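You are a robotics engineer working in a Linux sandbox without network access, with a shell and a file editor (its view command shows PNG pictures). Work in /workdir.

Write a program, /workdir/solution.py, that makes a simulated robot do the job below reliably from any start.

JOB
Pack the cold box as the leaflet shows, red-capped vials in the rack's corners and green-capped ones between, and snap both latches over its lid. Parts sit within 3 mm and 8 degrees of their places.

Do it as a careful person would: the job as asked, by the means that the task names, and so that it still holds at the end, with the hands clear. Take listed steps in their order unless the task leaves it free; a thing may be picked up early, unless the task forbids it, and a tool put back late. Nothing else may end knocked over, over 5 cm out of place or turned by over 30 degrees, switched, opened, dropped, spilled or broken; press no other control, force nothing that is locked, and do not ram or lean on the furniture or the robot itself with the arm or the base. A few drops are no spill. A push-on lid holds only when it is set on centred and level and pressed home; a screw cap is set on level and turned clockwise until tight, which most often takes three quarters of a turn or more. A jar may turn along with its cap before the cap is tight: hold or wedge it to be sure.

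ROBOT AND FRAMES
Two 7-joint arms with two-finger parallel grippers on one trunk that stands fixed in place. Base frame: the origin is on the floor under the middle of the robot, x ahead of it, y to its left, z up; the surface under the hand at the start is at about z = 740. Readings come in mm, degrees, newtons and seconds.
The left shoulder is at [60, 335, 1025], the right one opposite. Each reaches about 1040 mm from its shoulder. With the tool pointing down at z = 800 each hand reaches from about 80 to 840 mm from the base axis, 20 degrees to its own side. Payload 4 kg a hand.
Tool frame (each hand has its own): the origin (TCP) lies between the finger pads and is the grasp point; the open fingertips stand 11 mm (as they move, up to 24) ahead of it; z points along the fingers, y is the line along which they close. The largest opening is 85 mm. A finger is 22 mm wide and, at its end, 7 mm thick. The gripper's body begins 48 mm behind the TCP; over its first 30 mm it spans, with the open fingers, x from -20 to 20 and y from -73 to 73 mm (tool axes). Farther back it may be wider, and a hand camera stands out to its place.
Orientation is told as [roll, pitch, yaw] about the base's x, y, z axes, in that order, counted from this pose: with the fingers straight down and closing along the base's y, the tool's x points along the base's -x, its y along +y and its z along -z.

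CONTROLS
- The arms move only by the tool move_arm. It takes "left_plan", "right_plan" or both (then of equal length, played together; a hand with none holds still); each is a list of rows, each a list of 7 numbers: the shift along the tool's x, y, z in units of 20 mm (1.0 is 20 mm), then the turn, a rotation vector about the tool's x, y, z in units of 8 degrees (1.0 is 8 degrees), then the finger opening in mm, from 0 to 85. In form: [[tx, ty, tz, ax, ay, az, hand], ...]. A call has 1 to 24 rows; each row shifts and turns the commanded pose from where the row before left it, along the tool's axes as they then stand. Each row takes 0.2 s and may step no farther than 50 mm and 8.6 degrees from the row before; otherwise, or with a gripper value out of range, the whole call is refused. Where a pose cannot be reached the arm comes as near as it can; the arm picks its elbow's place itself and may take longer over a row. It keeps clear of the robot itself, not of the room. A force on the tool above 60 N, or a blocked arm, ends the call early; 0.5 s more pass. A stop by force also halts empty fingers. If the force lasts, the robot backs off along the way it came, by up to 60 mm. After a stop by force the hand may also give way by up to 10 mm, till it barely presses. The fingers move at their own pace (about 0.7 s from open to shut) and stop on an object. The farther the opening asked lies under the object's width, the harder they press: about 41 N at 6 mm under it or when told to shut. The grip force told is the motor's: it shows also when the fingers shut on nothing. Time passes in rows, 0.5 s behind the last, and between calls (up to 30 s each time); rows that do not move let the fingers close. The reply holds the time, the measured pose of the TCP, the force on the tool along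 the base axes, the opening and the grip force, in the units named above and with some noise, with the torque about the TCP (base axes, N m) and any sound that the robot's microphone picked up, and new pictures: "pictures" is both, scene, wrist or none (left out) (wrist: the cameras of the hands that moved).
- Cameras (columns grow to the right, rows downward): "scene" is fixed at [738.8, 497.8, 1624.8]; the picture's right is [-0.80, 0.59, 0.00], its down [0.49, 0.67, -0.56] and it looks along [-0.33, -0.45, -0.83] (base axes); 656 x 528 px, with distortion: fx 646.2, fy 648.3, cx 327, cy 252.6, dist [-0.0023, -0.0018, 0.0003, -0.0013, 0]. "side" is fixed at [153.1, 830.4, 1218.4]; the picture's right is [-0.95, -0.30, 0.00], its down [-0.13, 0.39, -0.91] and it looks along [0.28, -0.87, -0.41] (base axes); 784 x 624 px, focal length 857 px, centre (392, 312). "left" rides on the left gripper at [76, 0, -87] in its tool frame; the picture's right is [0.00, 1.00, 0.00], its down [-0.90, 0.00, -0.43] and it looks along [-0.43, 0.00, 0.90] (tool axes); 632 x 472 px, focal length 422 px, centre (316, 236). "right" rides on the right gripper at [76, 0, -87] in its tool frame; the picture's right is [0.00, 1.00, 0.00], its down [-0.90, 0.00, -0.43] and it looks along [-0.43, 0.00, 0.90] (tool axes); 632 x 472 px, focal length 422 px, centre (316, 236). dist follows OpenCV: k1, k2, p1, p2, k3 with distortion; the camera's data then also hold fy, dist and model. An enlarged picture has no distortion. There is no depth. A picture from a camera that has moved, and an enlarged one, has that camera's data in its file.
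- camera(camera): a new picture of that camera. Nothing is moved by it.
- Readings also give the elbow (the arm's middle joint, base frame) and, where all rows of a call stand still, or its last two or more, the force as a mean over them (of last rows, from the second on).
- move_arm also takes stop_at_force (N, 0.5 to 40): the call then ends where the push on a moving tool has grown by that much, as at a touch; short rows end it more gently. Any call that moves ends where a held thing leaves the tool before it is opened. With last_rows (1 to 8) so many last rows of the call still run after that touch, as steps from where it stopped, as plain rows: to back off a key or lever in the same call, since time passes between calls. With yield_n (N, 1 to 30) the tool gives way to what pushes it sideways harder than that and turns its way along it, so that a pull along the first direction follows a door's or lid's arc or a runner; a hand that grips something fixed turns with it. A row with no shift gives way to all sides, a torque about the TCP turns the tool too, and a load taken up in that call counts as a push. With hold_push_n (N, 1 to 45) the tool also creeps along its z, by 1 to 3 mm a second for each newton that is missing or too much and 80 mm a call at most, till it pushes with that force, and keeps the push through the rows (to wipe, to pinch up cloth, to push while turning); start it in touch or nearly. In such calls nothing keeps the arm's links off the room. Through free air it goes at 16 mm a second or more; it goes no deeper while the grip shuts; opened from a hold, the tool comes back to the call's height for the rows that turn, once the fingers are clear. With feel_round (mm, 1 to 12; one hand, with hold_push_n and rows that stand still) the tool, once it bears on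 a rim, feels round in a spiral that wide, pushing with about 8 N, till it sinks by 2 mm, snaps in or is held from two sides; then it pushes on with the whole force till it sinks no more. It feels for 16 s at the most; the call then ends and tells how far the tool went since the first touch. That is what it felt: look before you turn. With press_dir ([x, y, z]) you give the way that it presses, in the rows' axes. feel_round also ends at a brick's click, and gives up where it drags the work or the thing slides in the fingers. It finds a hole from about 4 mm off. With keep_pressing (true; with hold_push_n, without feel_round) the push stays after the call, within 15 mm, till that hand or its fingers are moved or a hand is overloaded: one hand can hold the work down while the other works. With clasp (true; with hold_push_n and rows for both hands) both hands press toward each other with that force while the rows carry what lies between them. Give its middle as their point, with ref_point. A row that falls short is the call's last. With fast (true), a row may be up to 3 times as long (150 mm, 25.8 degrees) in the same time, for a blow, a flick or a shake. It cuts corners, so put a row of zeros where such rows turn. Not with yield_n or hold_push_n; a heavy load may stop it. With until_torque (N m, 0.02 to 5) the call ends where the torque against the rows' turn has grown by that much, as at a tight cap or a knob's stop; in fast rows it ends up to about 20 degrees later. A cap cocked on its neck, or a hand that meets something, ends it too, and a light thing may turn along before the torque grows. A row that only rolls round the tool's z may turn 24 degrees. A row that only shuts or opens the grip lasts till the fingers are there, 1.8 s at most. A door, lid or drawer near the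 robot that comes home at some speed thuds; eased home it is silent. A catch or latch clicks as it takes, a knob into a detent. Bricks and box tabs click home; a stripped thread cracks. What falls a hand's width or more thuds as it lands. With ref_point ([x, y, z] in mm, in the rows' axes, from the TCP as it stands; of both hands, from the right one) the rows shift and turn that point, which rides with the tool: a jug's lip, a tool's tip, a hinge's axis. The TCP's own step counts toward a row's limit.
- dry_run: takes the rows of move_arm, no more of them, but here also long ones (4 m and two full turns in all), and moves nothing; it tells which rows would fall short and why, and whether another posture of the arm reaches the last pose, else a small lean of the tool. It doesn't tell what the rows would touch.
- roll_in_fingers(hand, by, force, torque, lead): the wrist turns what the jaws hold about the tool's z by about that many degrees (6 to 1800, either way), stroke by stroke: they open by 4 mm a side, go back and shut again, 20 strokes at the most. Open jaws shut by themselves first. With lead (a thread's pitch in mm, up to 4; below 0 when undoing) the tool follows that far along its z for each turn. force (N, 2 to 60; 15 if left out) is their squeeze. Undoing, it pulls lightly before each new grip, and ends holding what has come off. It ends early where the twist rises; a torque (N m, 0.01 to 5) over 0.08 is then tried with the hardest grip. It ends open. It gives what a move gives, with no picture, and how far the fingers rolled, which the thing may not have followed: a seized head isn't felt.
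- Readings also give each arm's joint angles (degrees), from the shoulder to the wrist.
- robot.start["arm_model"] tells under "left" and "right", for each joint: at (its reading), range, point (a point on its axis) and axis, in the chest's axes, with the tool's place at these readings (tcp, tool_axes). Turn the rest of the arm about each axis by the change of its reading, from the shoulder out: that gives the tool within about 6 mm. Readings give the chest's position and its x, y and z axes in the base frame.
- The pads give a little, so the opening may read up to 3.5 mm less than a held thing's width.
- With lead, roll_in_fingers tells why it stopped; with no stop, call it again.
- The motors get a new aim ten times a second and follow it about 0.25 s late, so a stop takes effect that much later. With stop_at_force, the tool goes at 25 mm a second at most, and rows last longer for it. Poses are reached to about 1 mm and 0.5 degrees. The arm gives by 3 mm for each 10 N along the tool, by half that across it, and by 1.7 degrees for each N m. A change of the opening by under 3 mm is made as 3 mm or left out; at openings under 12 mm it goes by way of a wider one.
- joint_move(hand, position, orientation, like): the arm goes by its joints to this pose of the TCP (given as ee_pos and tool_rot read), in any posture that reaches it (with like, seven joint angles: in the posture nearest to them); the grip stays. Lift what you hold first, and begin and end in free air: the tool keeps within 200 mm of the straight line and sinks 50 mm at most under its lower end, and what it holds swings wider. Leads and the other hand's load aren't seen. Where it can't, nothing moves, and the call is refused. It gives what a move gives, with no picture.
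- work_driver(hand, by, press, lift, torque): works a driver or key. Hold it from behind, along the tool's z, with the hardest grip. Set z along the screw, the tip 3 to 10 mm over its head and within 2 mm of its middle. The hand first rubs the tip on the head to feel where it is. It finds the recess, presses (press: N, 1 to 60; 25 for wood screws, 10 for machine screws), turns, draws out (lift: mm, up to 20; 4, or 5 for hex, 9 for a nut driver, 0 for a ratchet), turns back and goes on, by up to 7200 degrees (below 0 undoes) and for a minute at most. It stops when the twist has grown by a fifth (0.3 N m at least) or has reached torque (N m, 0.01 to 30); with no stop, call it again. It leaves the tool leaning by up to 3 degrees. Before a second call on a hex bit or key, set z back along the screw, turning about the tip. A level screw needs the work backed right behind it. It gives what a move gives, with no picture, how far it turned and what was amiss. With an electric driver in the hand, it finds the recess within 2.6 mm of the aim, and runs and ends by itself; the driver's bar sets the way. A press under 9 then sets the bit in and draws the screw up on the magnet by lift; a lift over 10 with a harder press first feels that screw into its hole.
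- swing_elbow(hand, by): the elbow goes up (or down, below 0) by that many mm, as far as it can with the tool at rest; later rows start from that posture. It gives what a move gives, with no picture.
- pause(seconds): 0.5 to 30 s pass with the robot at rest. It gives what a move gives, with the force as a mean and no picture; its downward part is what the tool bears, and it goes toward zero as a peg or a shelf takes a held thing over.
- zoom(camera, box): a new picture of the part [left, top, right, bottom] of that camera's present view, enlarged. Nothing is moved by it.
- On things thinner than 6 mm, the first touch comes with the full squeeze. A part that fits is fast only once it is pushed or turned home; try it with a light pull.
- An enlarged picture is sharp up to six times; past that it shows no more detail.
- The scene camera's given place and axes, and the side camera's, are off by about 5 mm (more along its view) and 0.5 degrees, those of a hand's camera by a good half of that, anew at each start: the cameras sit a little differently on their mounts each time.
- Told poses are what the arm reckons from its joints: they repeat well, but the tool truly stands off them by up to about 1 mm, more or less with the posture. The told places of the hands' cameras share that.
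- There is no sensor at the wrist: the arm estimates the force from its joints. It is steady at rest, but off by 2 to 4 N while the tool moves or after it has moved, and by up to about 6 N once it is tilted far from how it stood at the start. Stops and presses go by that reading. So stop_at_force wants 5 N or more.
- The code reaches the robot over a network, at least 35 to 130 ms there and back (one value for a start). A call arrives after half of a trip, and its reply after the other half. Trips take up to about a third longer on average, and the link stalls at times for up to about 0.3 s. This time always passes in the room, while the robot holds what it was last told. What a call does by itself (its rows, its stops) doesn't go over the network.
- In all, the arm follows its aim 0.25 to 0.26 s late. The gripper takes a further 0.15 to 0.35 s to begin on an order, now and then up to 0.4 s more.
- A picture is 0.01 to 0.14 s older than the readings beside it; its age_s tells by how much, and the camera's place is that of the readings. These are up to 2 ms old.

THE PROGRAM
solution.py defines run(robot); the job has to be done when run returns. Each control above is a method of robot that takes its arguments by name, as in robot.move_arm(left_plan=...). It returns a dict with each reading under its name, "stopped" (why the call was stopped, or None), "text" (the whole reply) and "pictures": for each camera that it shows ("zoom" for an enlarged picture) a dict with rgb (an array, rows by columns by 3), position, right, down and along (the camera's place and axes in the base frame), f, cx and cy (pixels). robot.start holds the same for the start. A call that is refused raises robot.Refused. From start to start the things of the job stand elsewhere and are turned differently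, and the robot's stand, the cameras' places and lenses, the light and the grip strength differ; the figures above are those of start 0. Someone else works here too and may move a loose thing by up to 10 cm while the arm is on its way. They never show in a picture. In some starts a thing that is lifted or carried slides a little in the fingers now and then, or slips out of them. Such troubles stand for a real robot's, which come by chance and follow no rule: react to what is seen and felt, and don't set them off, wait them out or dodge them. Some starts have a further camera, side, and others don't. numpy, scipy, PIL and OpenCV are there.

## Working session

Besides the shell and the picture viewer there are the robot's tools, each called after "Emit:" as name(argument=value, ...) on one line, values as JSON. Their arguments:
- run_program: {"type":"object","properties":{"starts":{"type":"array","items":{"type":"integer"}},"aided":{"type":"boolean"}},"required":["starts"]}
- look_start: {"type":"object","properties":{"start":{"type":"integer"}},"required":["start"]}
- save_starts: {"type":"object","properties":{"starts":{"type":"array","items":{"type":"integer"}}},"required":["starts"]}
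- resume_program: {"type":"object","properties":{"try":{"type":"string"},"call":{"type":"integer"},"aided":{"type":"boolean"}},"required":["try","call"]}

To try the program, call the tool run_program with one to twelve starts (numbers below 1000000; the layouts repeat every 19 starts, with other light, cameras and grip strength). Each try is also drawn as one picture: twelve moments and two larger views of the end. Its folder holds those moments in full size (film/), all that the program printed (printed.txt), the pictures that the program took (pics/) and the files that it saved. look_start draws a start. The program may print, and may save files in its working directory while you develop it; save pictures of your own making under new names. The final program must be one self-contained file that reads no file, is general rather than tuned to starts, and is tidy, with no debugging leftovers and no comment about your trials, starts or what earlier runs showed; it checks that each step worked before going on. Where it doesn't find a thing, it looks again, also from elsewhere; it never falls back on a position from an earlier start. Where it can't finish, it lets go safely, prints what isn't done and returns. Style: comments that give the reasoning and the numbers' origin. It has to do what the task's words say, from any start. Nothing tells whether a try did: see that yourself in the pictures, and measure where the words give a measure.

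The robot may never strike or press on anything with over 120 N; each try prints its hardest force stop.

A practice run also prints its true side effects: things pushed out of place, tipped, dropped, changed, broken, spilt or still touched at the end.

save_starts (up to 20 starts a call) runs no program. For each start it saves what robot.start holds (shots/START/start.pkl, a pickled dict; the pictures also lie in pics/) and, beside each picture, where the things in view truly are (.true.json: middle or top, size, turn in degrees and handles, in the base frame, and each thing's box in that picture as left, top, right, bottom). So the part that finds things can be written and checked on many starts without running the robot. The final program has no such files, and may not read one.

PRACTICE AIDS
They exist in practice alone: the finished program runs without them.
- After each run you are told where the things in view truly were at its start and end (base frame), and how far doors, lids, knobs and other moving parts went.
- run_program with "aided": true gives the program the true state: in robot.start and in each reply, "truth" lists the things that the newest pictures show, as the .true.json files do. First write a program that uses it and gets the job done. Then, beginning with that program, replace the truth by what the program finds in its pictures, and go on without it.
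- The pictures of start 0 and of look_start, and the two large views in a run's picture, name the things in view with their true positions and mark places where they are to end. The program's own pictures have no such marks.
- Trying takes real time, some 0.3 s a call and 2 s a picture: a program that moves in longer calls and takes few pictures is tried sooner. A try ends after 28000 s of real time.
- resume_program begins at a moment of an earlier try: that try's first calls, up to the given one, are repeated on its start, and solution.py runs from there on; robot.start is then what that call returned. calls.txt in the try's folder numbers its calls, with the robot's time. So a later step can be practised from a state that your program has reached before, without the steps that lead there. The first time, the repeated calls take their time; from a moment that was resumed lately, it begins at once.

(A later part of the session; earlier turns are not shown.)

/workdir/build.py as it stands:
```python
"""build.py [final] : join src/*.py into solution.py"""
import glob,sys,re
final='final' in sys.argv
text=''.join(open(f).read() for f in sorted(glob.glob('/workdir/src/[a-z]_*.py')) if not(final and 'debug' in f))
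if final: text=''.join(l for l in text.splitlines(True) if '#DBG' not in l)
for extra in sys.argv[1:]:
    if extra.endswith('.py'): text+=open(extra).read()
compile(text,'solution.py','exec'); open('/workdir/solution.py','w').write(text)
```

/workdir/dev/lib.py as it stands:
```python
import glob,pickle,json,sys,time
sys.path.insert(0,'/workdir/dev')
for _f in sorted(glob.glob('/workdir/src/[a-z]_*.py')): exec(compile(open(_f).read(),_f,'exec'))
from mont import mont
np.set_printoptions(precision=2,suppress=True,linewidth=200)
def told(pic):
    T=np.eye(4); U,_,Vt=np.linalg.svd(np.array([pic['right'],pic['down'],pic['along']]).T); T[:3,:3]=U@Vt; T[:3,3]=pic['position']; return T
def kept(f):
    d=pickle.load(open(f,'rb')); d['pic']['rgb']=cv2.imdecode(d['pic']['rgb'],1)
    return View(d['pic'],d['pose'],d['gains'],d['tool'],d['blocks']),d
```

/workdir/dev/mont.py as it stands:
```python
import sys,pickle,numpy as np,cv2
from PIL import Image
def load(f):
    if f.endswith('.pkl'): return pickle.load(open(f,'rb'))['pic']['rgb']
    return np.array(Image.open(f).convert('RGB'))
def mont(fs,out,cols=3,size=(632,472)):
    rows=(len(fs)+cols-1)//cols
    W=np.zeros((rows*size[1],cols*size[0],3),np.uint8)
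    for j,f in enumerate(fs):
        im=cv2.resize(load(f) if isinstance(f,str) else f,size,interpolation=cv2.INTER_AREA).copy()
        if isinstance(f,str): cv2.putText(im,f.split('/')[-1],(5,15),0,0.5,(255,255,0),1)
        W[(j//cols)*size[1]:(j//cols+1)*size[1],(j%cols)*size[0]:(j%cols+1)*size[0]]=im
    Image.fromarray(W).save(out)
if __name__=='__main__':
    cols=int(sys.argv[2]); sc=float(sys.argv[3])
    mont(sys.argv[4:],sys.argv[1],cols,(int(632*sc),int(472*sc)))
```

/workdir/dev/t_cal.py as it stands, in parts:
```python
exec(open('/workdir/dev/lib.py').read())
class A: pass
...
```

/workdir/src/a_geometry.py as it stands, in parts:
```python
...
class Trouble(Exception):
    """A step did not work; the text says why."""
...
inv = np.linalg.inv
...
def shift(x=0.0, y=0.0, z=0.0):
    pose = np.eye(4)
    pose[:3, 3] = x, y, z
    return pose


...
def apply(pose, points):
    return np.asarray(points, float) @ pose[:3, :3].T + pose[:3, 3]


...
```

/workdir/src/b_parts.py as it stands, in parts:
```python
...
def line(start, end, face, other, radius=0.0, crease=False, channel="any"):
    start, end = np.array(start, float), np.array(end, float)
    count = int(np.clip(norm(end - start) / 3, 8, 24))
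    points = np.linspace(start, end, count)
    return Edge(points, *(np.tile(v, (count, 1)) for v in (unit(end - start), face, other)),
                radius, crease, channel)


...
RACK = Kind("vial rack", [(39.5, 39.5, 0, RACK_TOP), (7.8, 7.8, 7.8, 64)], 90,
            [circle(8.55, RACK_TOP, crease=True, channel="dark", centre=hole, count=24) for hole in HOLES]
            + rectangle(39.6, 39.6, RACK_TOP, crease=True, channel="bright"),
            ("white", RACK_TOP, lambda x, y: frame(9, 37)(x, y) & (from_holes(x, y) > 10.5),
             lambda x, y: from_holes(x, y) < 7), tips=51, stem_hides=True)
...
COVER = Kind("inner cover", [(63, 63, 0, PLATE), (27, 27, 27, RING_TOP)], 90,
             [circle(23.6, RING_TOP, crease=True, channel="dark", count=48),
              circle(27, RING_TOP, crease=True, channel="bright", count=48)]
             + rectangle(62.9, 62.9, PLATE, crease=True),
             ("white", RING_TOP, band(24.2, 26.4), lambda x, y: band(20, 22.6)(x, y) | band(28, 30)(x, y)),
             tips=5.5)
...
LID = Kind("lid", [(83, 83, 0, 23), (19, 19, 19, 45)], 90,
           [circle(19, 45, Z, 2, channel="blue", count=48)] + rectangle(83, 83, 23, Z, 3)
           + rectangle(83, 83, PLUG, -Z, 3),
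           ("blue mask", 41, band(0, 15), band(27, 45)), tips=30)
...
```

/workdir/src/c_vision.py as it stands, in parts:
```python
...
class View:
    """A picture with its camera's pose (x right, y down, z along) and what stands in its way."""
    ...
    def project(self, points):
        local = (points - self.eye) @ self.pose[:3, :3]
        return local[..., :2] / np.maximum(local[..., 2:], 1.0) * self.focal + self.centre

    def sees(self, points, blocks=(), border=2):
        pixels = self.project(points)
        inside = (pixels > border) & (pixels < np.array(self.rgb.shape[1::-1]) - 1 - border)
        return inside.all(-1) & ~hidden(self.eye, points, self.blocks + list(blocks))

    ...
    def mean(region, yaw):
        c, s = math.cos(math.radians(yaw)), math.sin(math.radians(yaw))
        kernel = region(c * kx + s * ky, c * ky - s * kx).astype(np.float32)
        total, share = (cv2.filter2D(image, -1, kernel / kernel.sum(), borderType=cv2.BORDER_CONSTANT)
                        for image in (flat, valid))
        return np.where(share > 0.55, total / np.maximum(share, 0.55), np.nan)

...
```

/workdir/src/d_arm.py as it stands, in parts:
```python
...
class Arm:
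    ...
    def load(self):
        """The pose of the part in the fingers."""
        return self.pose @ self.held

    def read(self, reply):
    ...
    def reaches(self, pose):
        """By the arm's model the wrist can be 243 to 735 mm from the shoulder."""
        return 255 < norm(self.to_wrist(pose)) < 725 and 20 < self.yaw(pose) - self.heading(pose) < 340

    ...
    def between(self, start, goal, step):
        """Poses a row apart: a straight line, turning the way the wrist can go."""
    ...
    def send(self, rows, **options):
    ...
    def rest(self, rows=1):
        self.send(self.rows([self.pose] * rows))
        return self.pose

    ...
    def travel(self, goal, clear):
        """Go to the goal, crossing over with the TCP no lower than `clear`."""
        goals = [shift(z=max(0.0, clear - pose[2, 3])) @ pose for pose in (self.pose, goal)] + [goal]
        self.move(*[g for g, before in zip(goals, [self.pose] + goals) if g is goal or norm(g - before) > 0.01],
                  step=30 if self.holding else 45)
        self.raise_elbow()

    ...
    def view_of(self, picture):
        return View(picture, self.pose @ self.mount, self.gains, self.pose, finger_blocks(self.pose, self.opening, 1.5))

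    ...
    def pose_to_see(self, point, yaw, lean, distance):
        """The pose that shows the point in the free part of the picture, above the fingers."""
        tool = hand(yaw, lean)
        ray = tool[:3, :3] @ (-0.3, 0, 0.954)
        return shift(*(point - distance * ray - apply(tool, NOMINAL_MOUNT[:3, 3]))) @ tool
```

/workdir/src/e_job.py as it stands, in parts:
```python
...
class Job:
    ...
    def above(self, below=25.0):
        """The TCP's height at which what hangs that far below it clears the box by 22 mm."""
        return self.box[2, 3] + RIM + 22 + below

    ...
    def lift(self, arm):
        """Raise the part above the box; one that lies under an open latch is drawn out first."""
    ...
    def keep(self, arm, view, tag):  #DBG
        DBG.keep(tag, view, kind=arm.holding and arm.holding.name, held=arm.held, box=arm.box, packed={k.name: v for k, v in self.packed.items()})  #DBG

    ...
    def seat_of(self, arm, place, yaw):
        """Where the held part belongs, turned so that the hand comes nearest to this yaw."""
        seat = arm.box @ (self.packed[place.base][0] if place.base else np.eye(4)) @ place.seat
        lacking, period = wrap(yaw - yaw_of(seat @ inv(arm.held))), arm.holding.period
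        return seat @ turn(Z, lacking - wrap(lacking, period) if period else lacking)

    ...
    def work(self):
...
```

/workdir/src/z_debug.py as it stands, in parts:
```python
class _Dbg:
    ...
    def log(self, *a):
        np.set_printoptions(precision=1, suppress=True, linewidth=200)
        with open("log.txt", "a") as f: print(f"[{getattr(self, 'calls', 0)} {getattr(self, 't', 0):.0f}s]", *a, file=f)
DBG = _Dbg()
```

```bash
cd /workdir && python3 dev/mont.py pics/m.png 3 0.9 shots/11/pics/000_side.png shots/1/pics/000_scene.png shots/1/pics/000_side.png shots/20/pics/000_side.png shots/30/pics/000_side.png shots/11/pics/000_right.png; grep -E "STOP|latch" runs/013_start1/log.txt | cut -c1-250 | tail -5; cat dev/x_latch.py | head -30
```

```text
[418 641s] STOP stopped in row 15 (right hand): the arm was blocked; the commanded pose is now the measured one [] [ 444.2 -218.7  805.2] [-1.2  1.   0.4] 0.0
[424 659s] STOP None ['heard: click'] [ 439.2 -158.2  872.9] [ 0.9 -2.4  1.8] 0.0
[424 659s] latch [  0.7 -91.3 126.5] [ 0.9 -2.4  1.8] ['heard: click']
[431 682s] STOP None ['heard: click'] [424.5  74.7 874.6] [ 1.  -0.6 -0.2] 0.0
[431 682s] latch [ -0.1  90.3 126.3] [ 1.  -0.6 -0.2] ['heard: click']

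def run(robot):
    import pickle
    robot.start.setdefault("pictures", {})
    for n in ("left", "right"): robot.start["pictures"][n] = robot.camera(camera=n)["pictures"][n]
    job = Job(robot)
    job.box = shift(525.3, 16.1, 748) @ turn(Z, 1.0)
    job.right.mount = NOMINAL_MOUNT @ twist([1.3,1.98,-0.01,0.34,-0.22,0.44])
    job.left.mount = NOMINAL_MOUNT @ twist([-0.27,0.56,-3.65,0.33,-0.12,0.31])
    arms = job.left, job.right
    for a in arms: a.box = job.box; a.order = 0
    def at(a, y, z):
        # the fingers' upper front corner at (y, z) in the box's frame
        return a.box @ shift(0, a.side * y, z) @ hand(90 * a.side, 65) @ shift(-11, 0, -24.5)
    def both(points, **opt):
        r = robot.move_arm(**{a.name + "_plan": a.rows([at(a, *p) for p in points]) for a in arms}, **opt)
        for a in arms: a.read(r)
        DBG.log(np.round(points[-1], 1), r["stopped"], *[(apply(inv(a.box) @ a.pose, (11, 0, 24.5)), a.force) for a in arms], [l for l in r["text"].split("\n") if "sound" in l or "hear" in l or "click" in l])
        return r
    for a in arms:
        a.move(at(a, 175, 190), step=30)
        a.move(at(a, 165, 110), step=20)
        DBG.keep("latch", a.look(), box=a.box)
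    r = both([(165, 90), (160, 70), (155, 55), (150, 48)], pictures="both")
    print(list(r.keys()))
    both([(140, 47), (130, 46), (120, 46), (116, 46)], pictures="both")
    H = np.array([87, 88.5])
    for th in range(-34, 26, 15):
        c, s = math.cos(math.radians(th)), math.sin(math.radians(th))
        tip = H + 49 * np.array([c, s]) + 3 * np.array([s, -c])
```

View /workdir/pics/m.png

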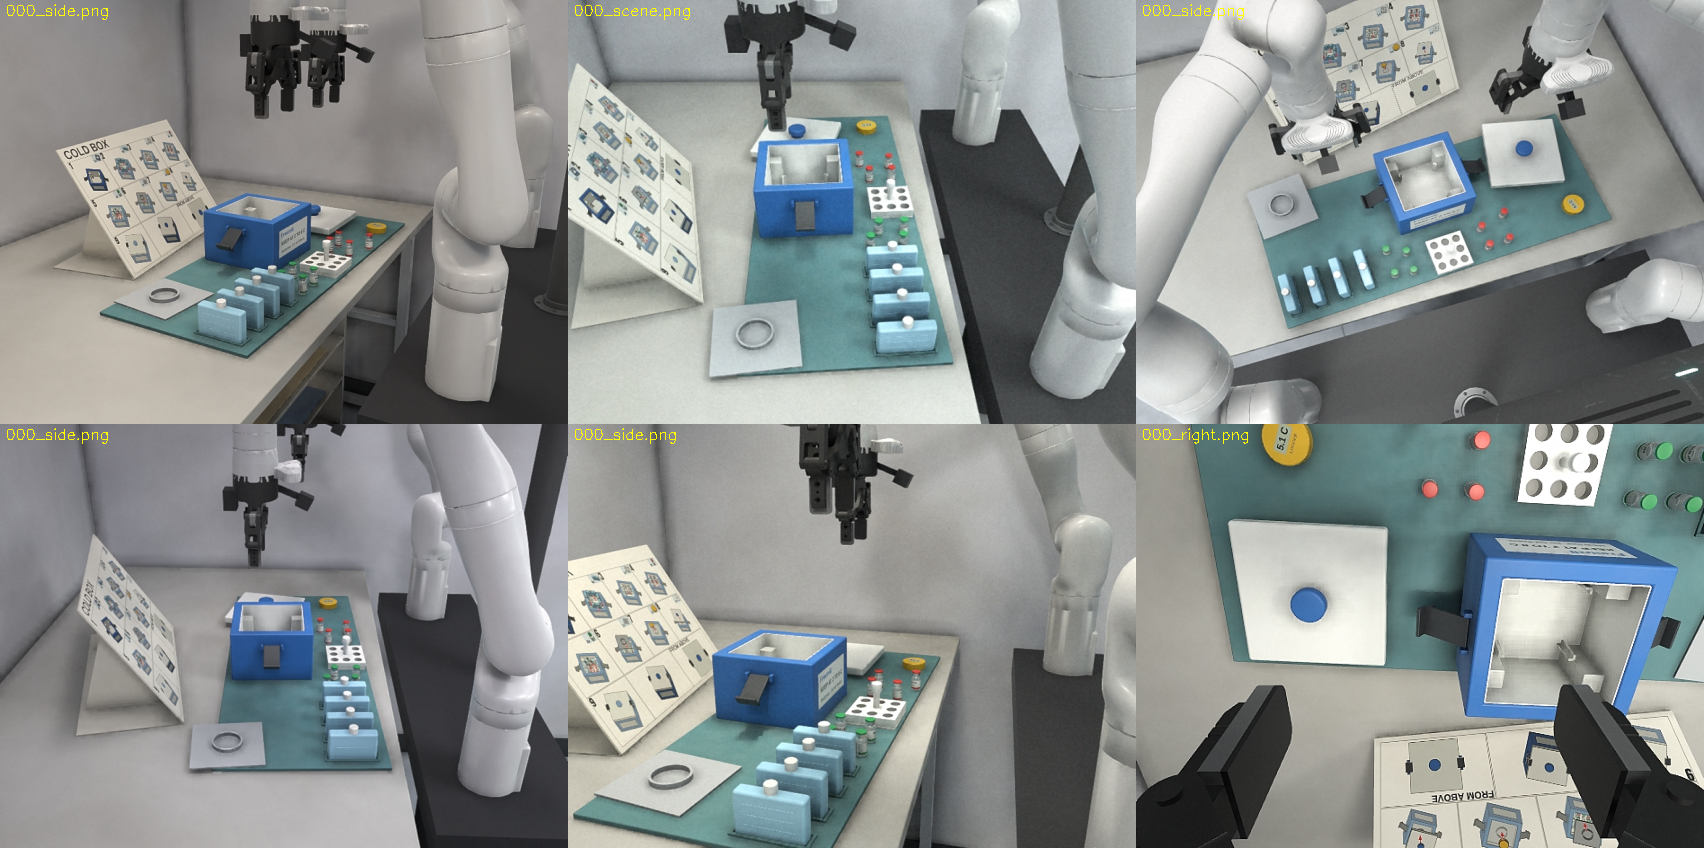

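```bash
cd /workdir && python3 - <<'E'
exec(open('/workdir/dev/lib.py').read())
ims=[]
for s in range(19):
    best=None
    for s2 in (s,s+19):
        st=pickle.load(open(f'shots/{s2}/start.pkl','rb'))
        tr=json.load(open(f'shots/{s2}/pics/000_scene.true.json'))
        if s==0 and s2==0: print(str(tr)[:300])
        for n in ('scene','side'):
            if n in st['pictures']:
                p=st['pictures'][n]; v=View(p,told(p),np.ones(3)/255)
                xs,ys=np.meshgrid(np.arange(1000,0,-4.),np.arange(-900,-200,4.),indexing='ij')
                G=np.stack([xs,ys,np.full_like(xs,740)],-1)
                sc=v.sees(G).mean()*(1 if p['position'][1]>100 else .5)
                if best is None or sc>best[0]:
                    px=v.project(G).astype(np.float32); best=(sc,cv2.remap(p['rgb'],px[...,0],px[...,1],1)[:,::-1].copy())
    im=cv2.resize(best[1],None,fx=1.5,fy=1.5)
    for y in (-400,-500,-600,-700): cv2.line(im,(int((-200-y)/4*1.5),0),(int((-200-y)/4*1.5),im.shape[0]),(255,0,0) if y==-500 else (255,255,0),1)
    cv2.putText(im,str(s),(3,20),0,.7,(255,0,255),2); ims.append(im)
mont(ims,'pics/m.png',7,ims[0].shape[1::-1])
E
```

```text
{'time_s': 0.0, 'things': [{'name': 'blue cold box', 'centre': [525.0, 16.0, 805.0], 'size': [184.0, 166.0, 115.0], 'yaw': -89.0, 'tilt': 0, 'foot_top_z': [748.0, 863.0], 'box': [164, 190, 325, 361]}, {'name': 'coolant pack', 'centre': [385.0, 355.0, 782.0], 'size': [82.0, 19.0, 68.0], 'yaw': 1.0, '
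```

View /workdir/pics/m.png

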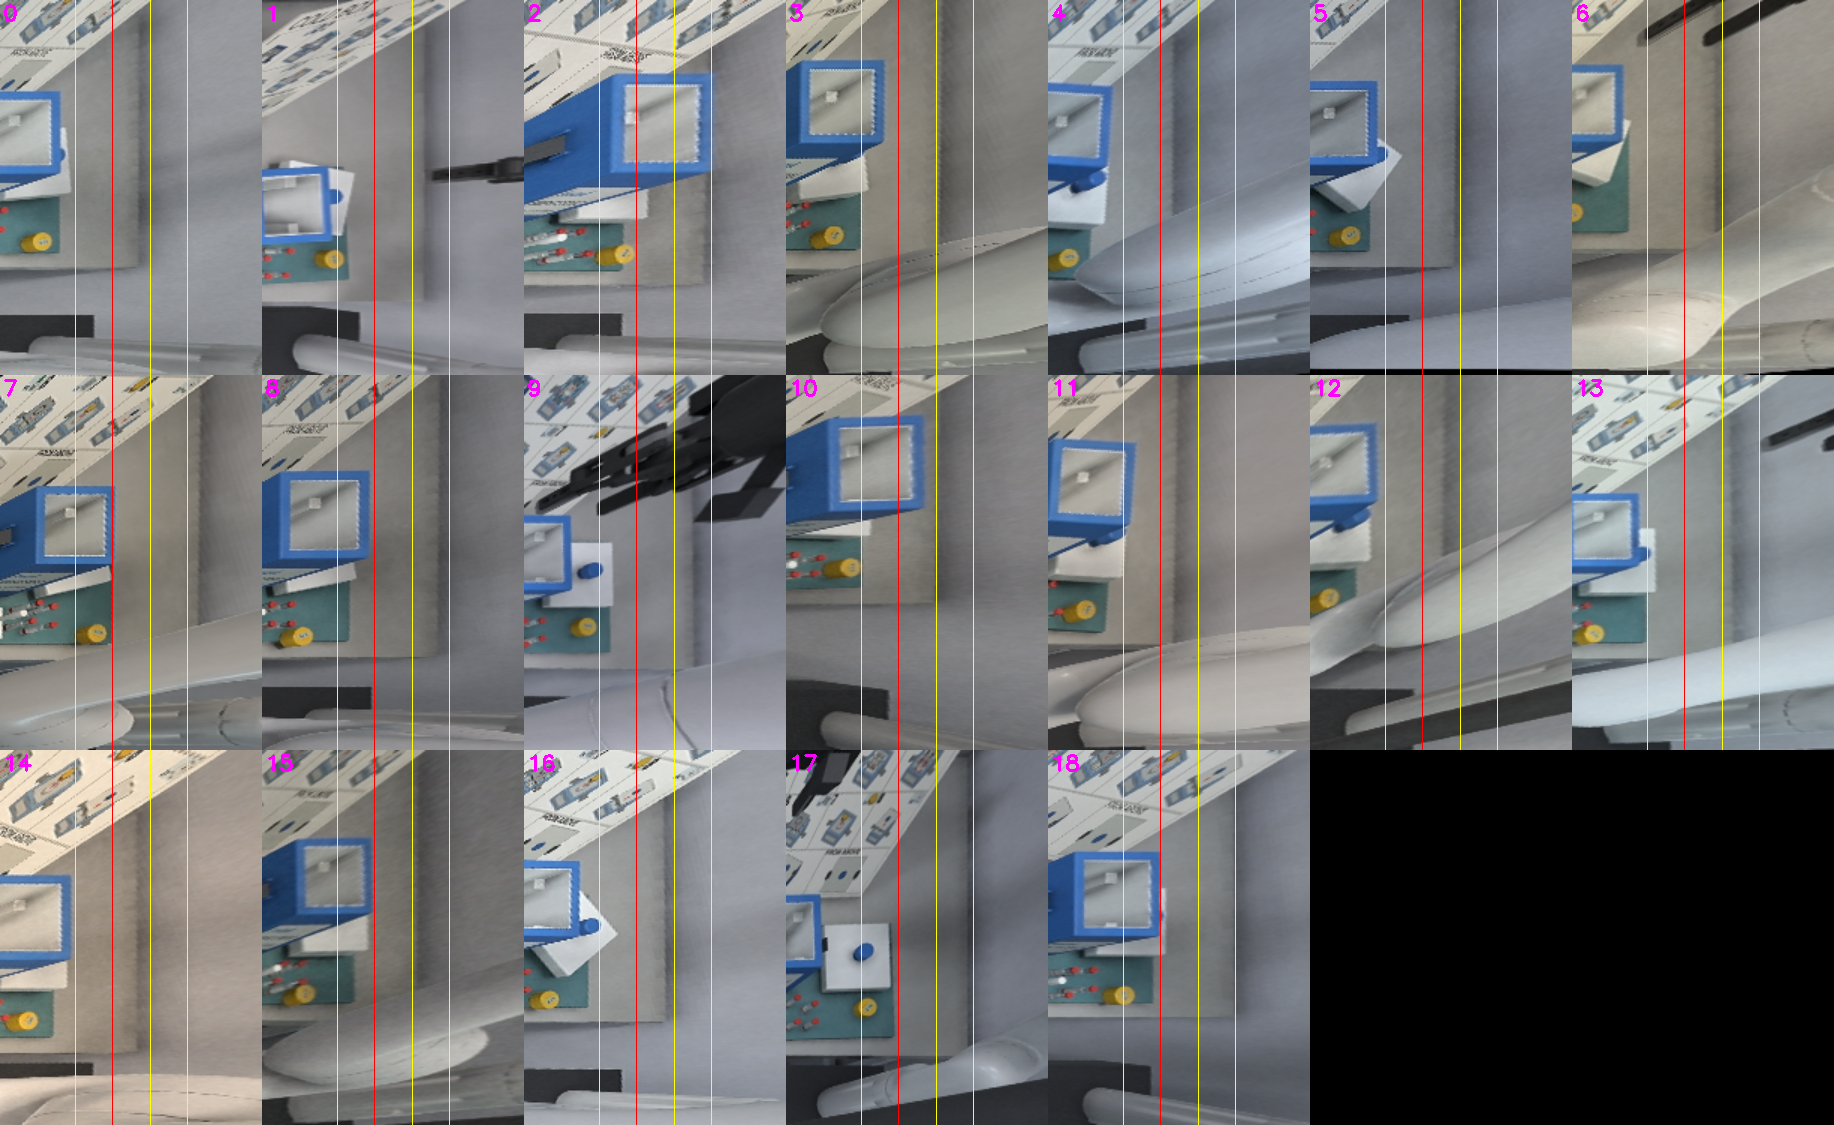

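```bash
cd /workdir && cat > dev/x_mess.py <<'E'

def run(robot):
    import pickle
    rng = np.random.default_rng(int(robot.start["pictures"]["left"]["rgb"].sum()))
    first = int(rng.choice([0, 0, 1, 2, 3, 4, 5, 6, 8, 9, 11, 13, 13]))
    job = Job(robot); state = dict(n=0, drops=0)
    plain_put = Job.put
    def shots(arm, point, tag):
        for yaw in (10, 110, 210):
            for lean in (3, 15, -8):
                goal = arm.pose_to_see(point, yaw * arm.side + (0 if arm.side > 0 else 0), lean, 290)
                if arm.reaches(goal):
                    arm.travel(goal, job.above())
                    reply = arm.send(arm.rows([arm.pose]), pictures="wrist")
                    DBG.keep(tag, arm.view_of(reply["pictures"][arm.name]), truth=reply.get("truth"), point=point, box=arm.box,
                             packed={k.name: v for k, v in job.packed.items()}, loose={k.name: v for k, v in job.loose.items()})
                    break
        return reply.get("truth")
    def put(self, arm, place, yaw):
        state["n"] += 1
        if state["n"] <= first: return plain_put(self, arm, place, yaw)
        kind = arm.holding
        self.lift(arm)
        seat = self.seat_of(arm, place, yaw)
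        hover = shift(z=self.above(0) - seat[2, 3]) @ seat @ inv(arm.held)
        rows = arm.rows(arm.between(arm.pose, hover, 30))[:23]
        i = int(len(rows) * rng.choice([rng.uniform(0.1, 0.9), rng.uniform(0.75, 1.0)]))
        rows = (rows + [[0.0] * 7] * 3)[:i + 3]
        for r in rows[i:]: r[6] = float(kind.width + 10)
        arm.holding = None; arm.order = 85.0
        arm.send(rows[:24]); arm.rest(8)
        where = arm.load[:3, 3].copy(); where[2] = self.box[2, 3] + 30
        tag = f"mess{state['drops']}_{kind.name.split()[-1]}"
        DBG.log("let fall", kind.name, apply(inv(arm.box), arm.load[:3, 3]))
        truth = shots(arm, where, tag)
        things = truth["things"] if isinstance(truth, dict) else truth
        DBG.log([(t["name"], t["centre"], t["tilt"]) for t in things if t.get("tilt", 0) > 3])
        state["drops"] += 1
        if state["drops"] >= 4 or kind is LID: raise Trouble("enough")
        if kind in (RACK, COVER): self.packed[kind].append(place.seat)
    Job.put = put
    plain_note = Job.note_parts
    try: job.work()
    except Trouble as t: print(first, t)
E
python3 build.py dev/x_mess.py
```

```text
(no output)
```

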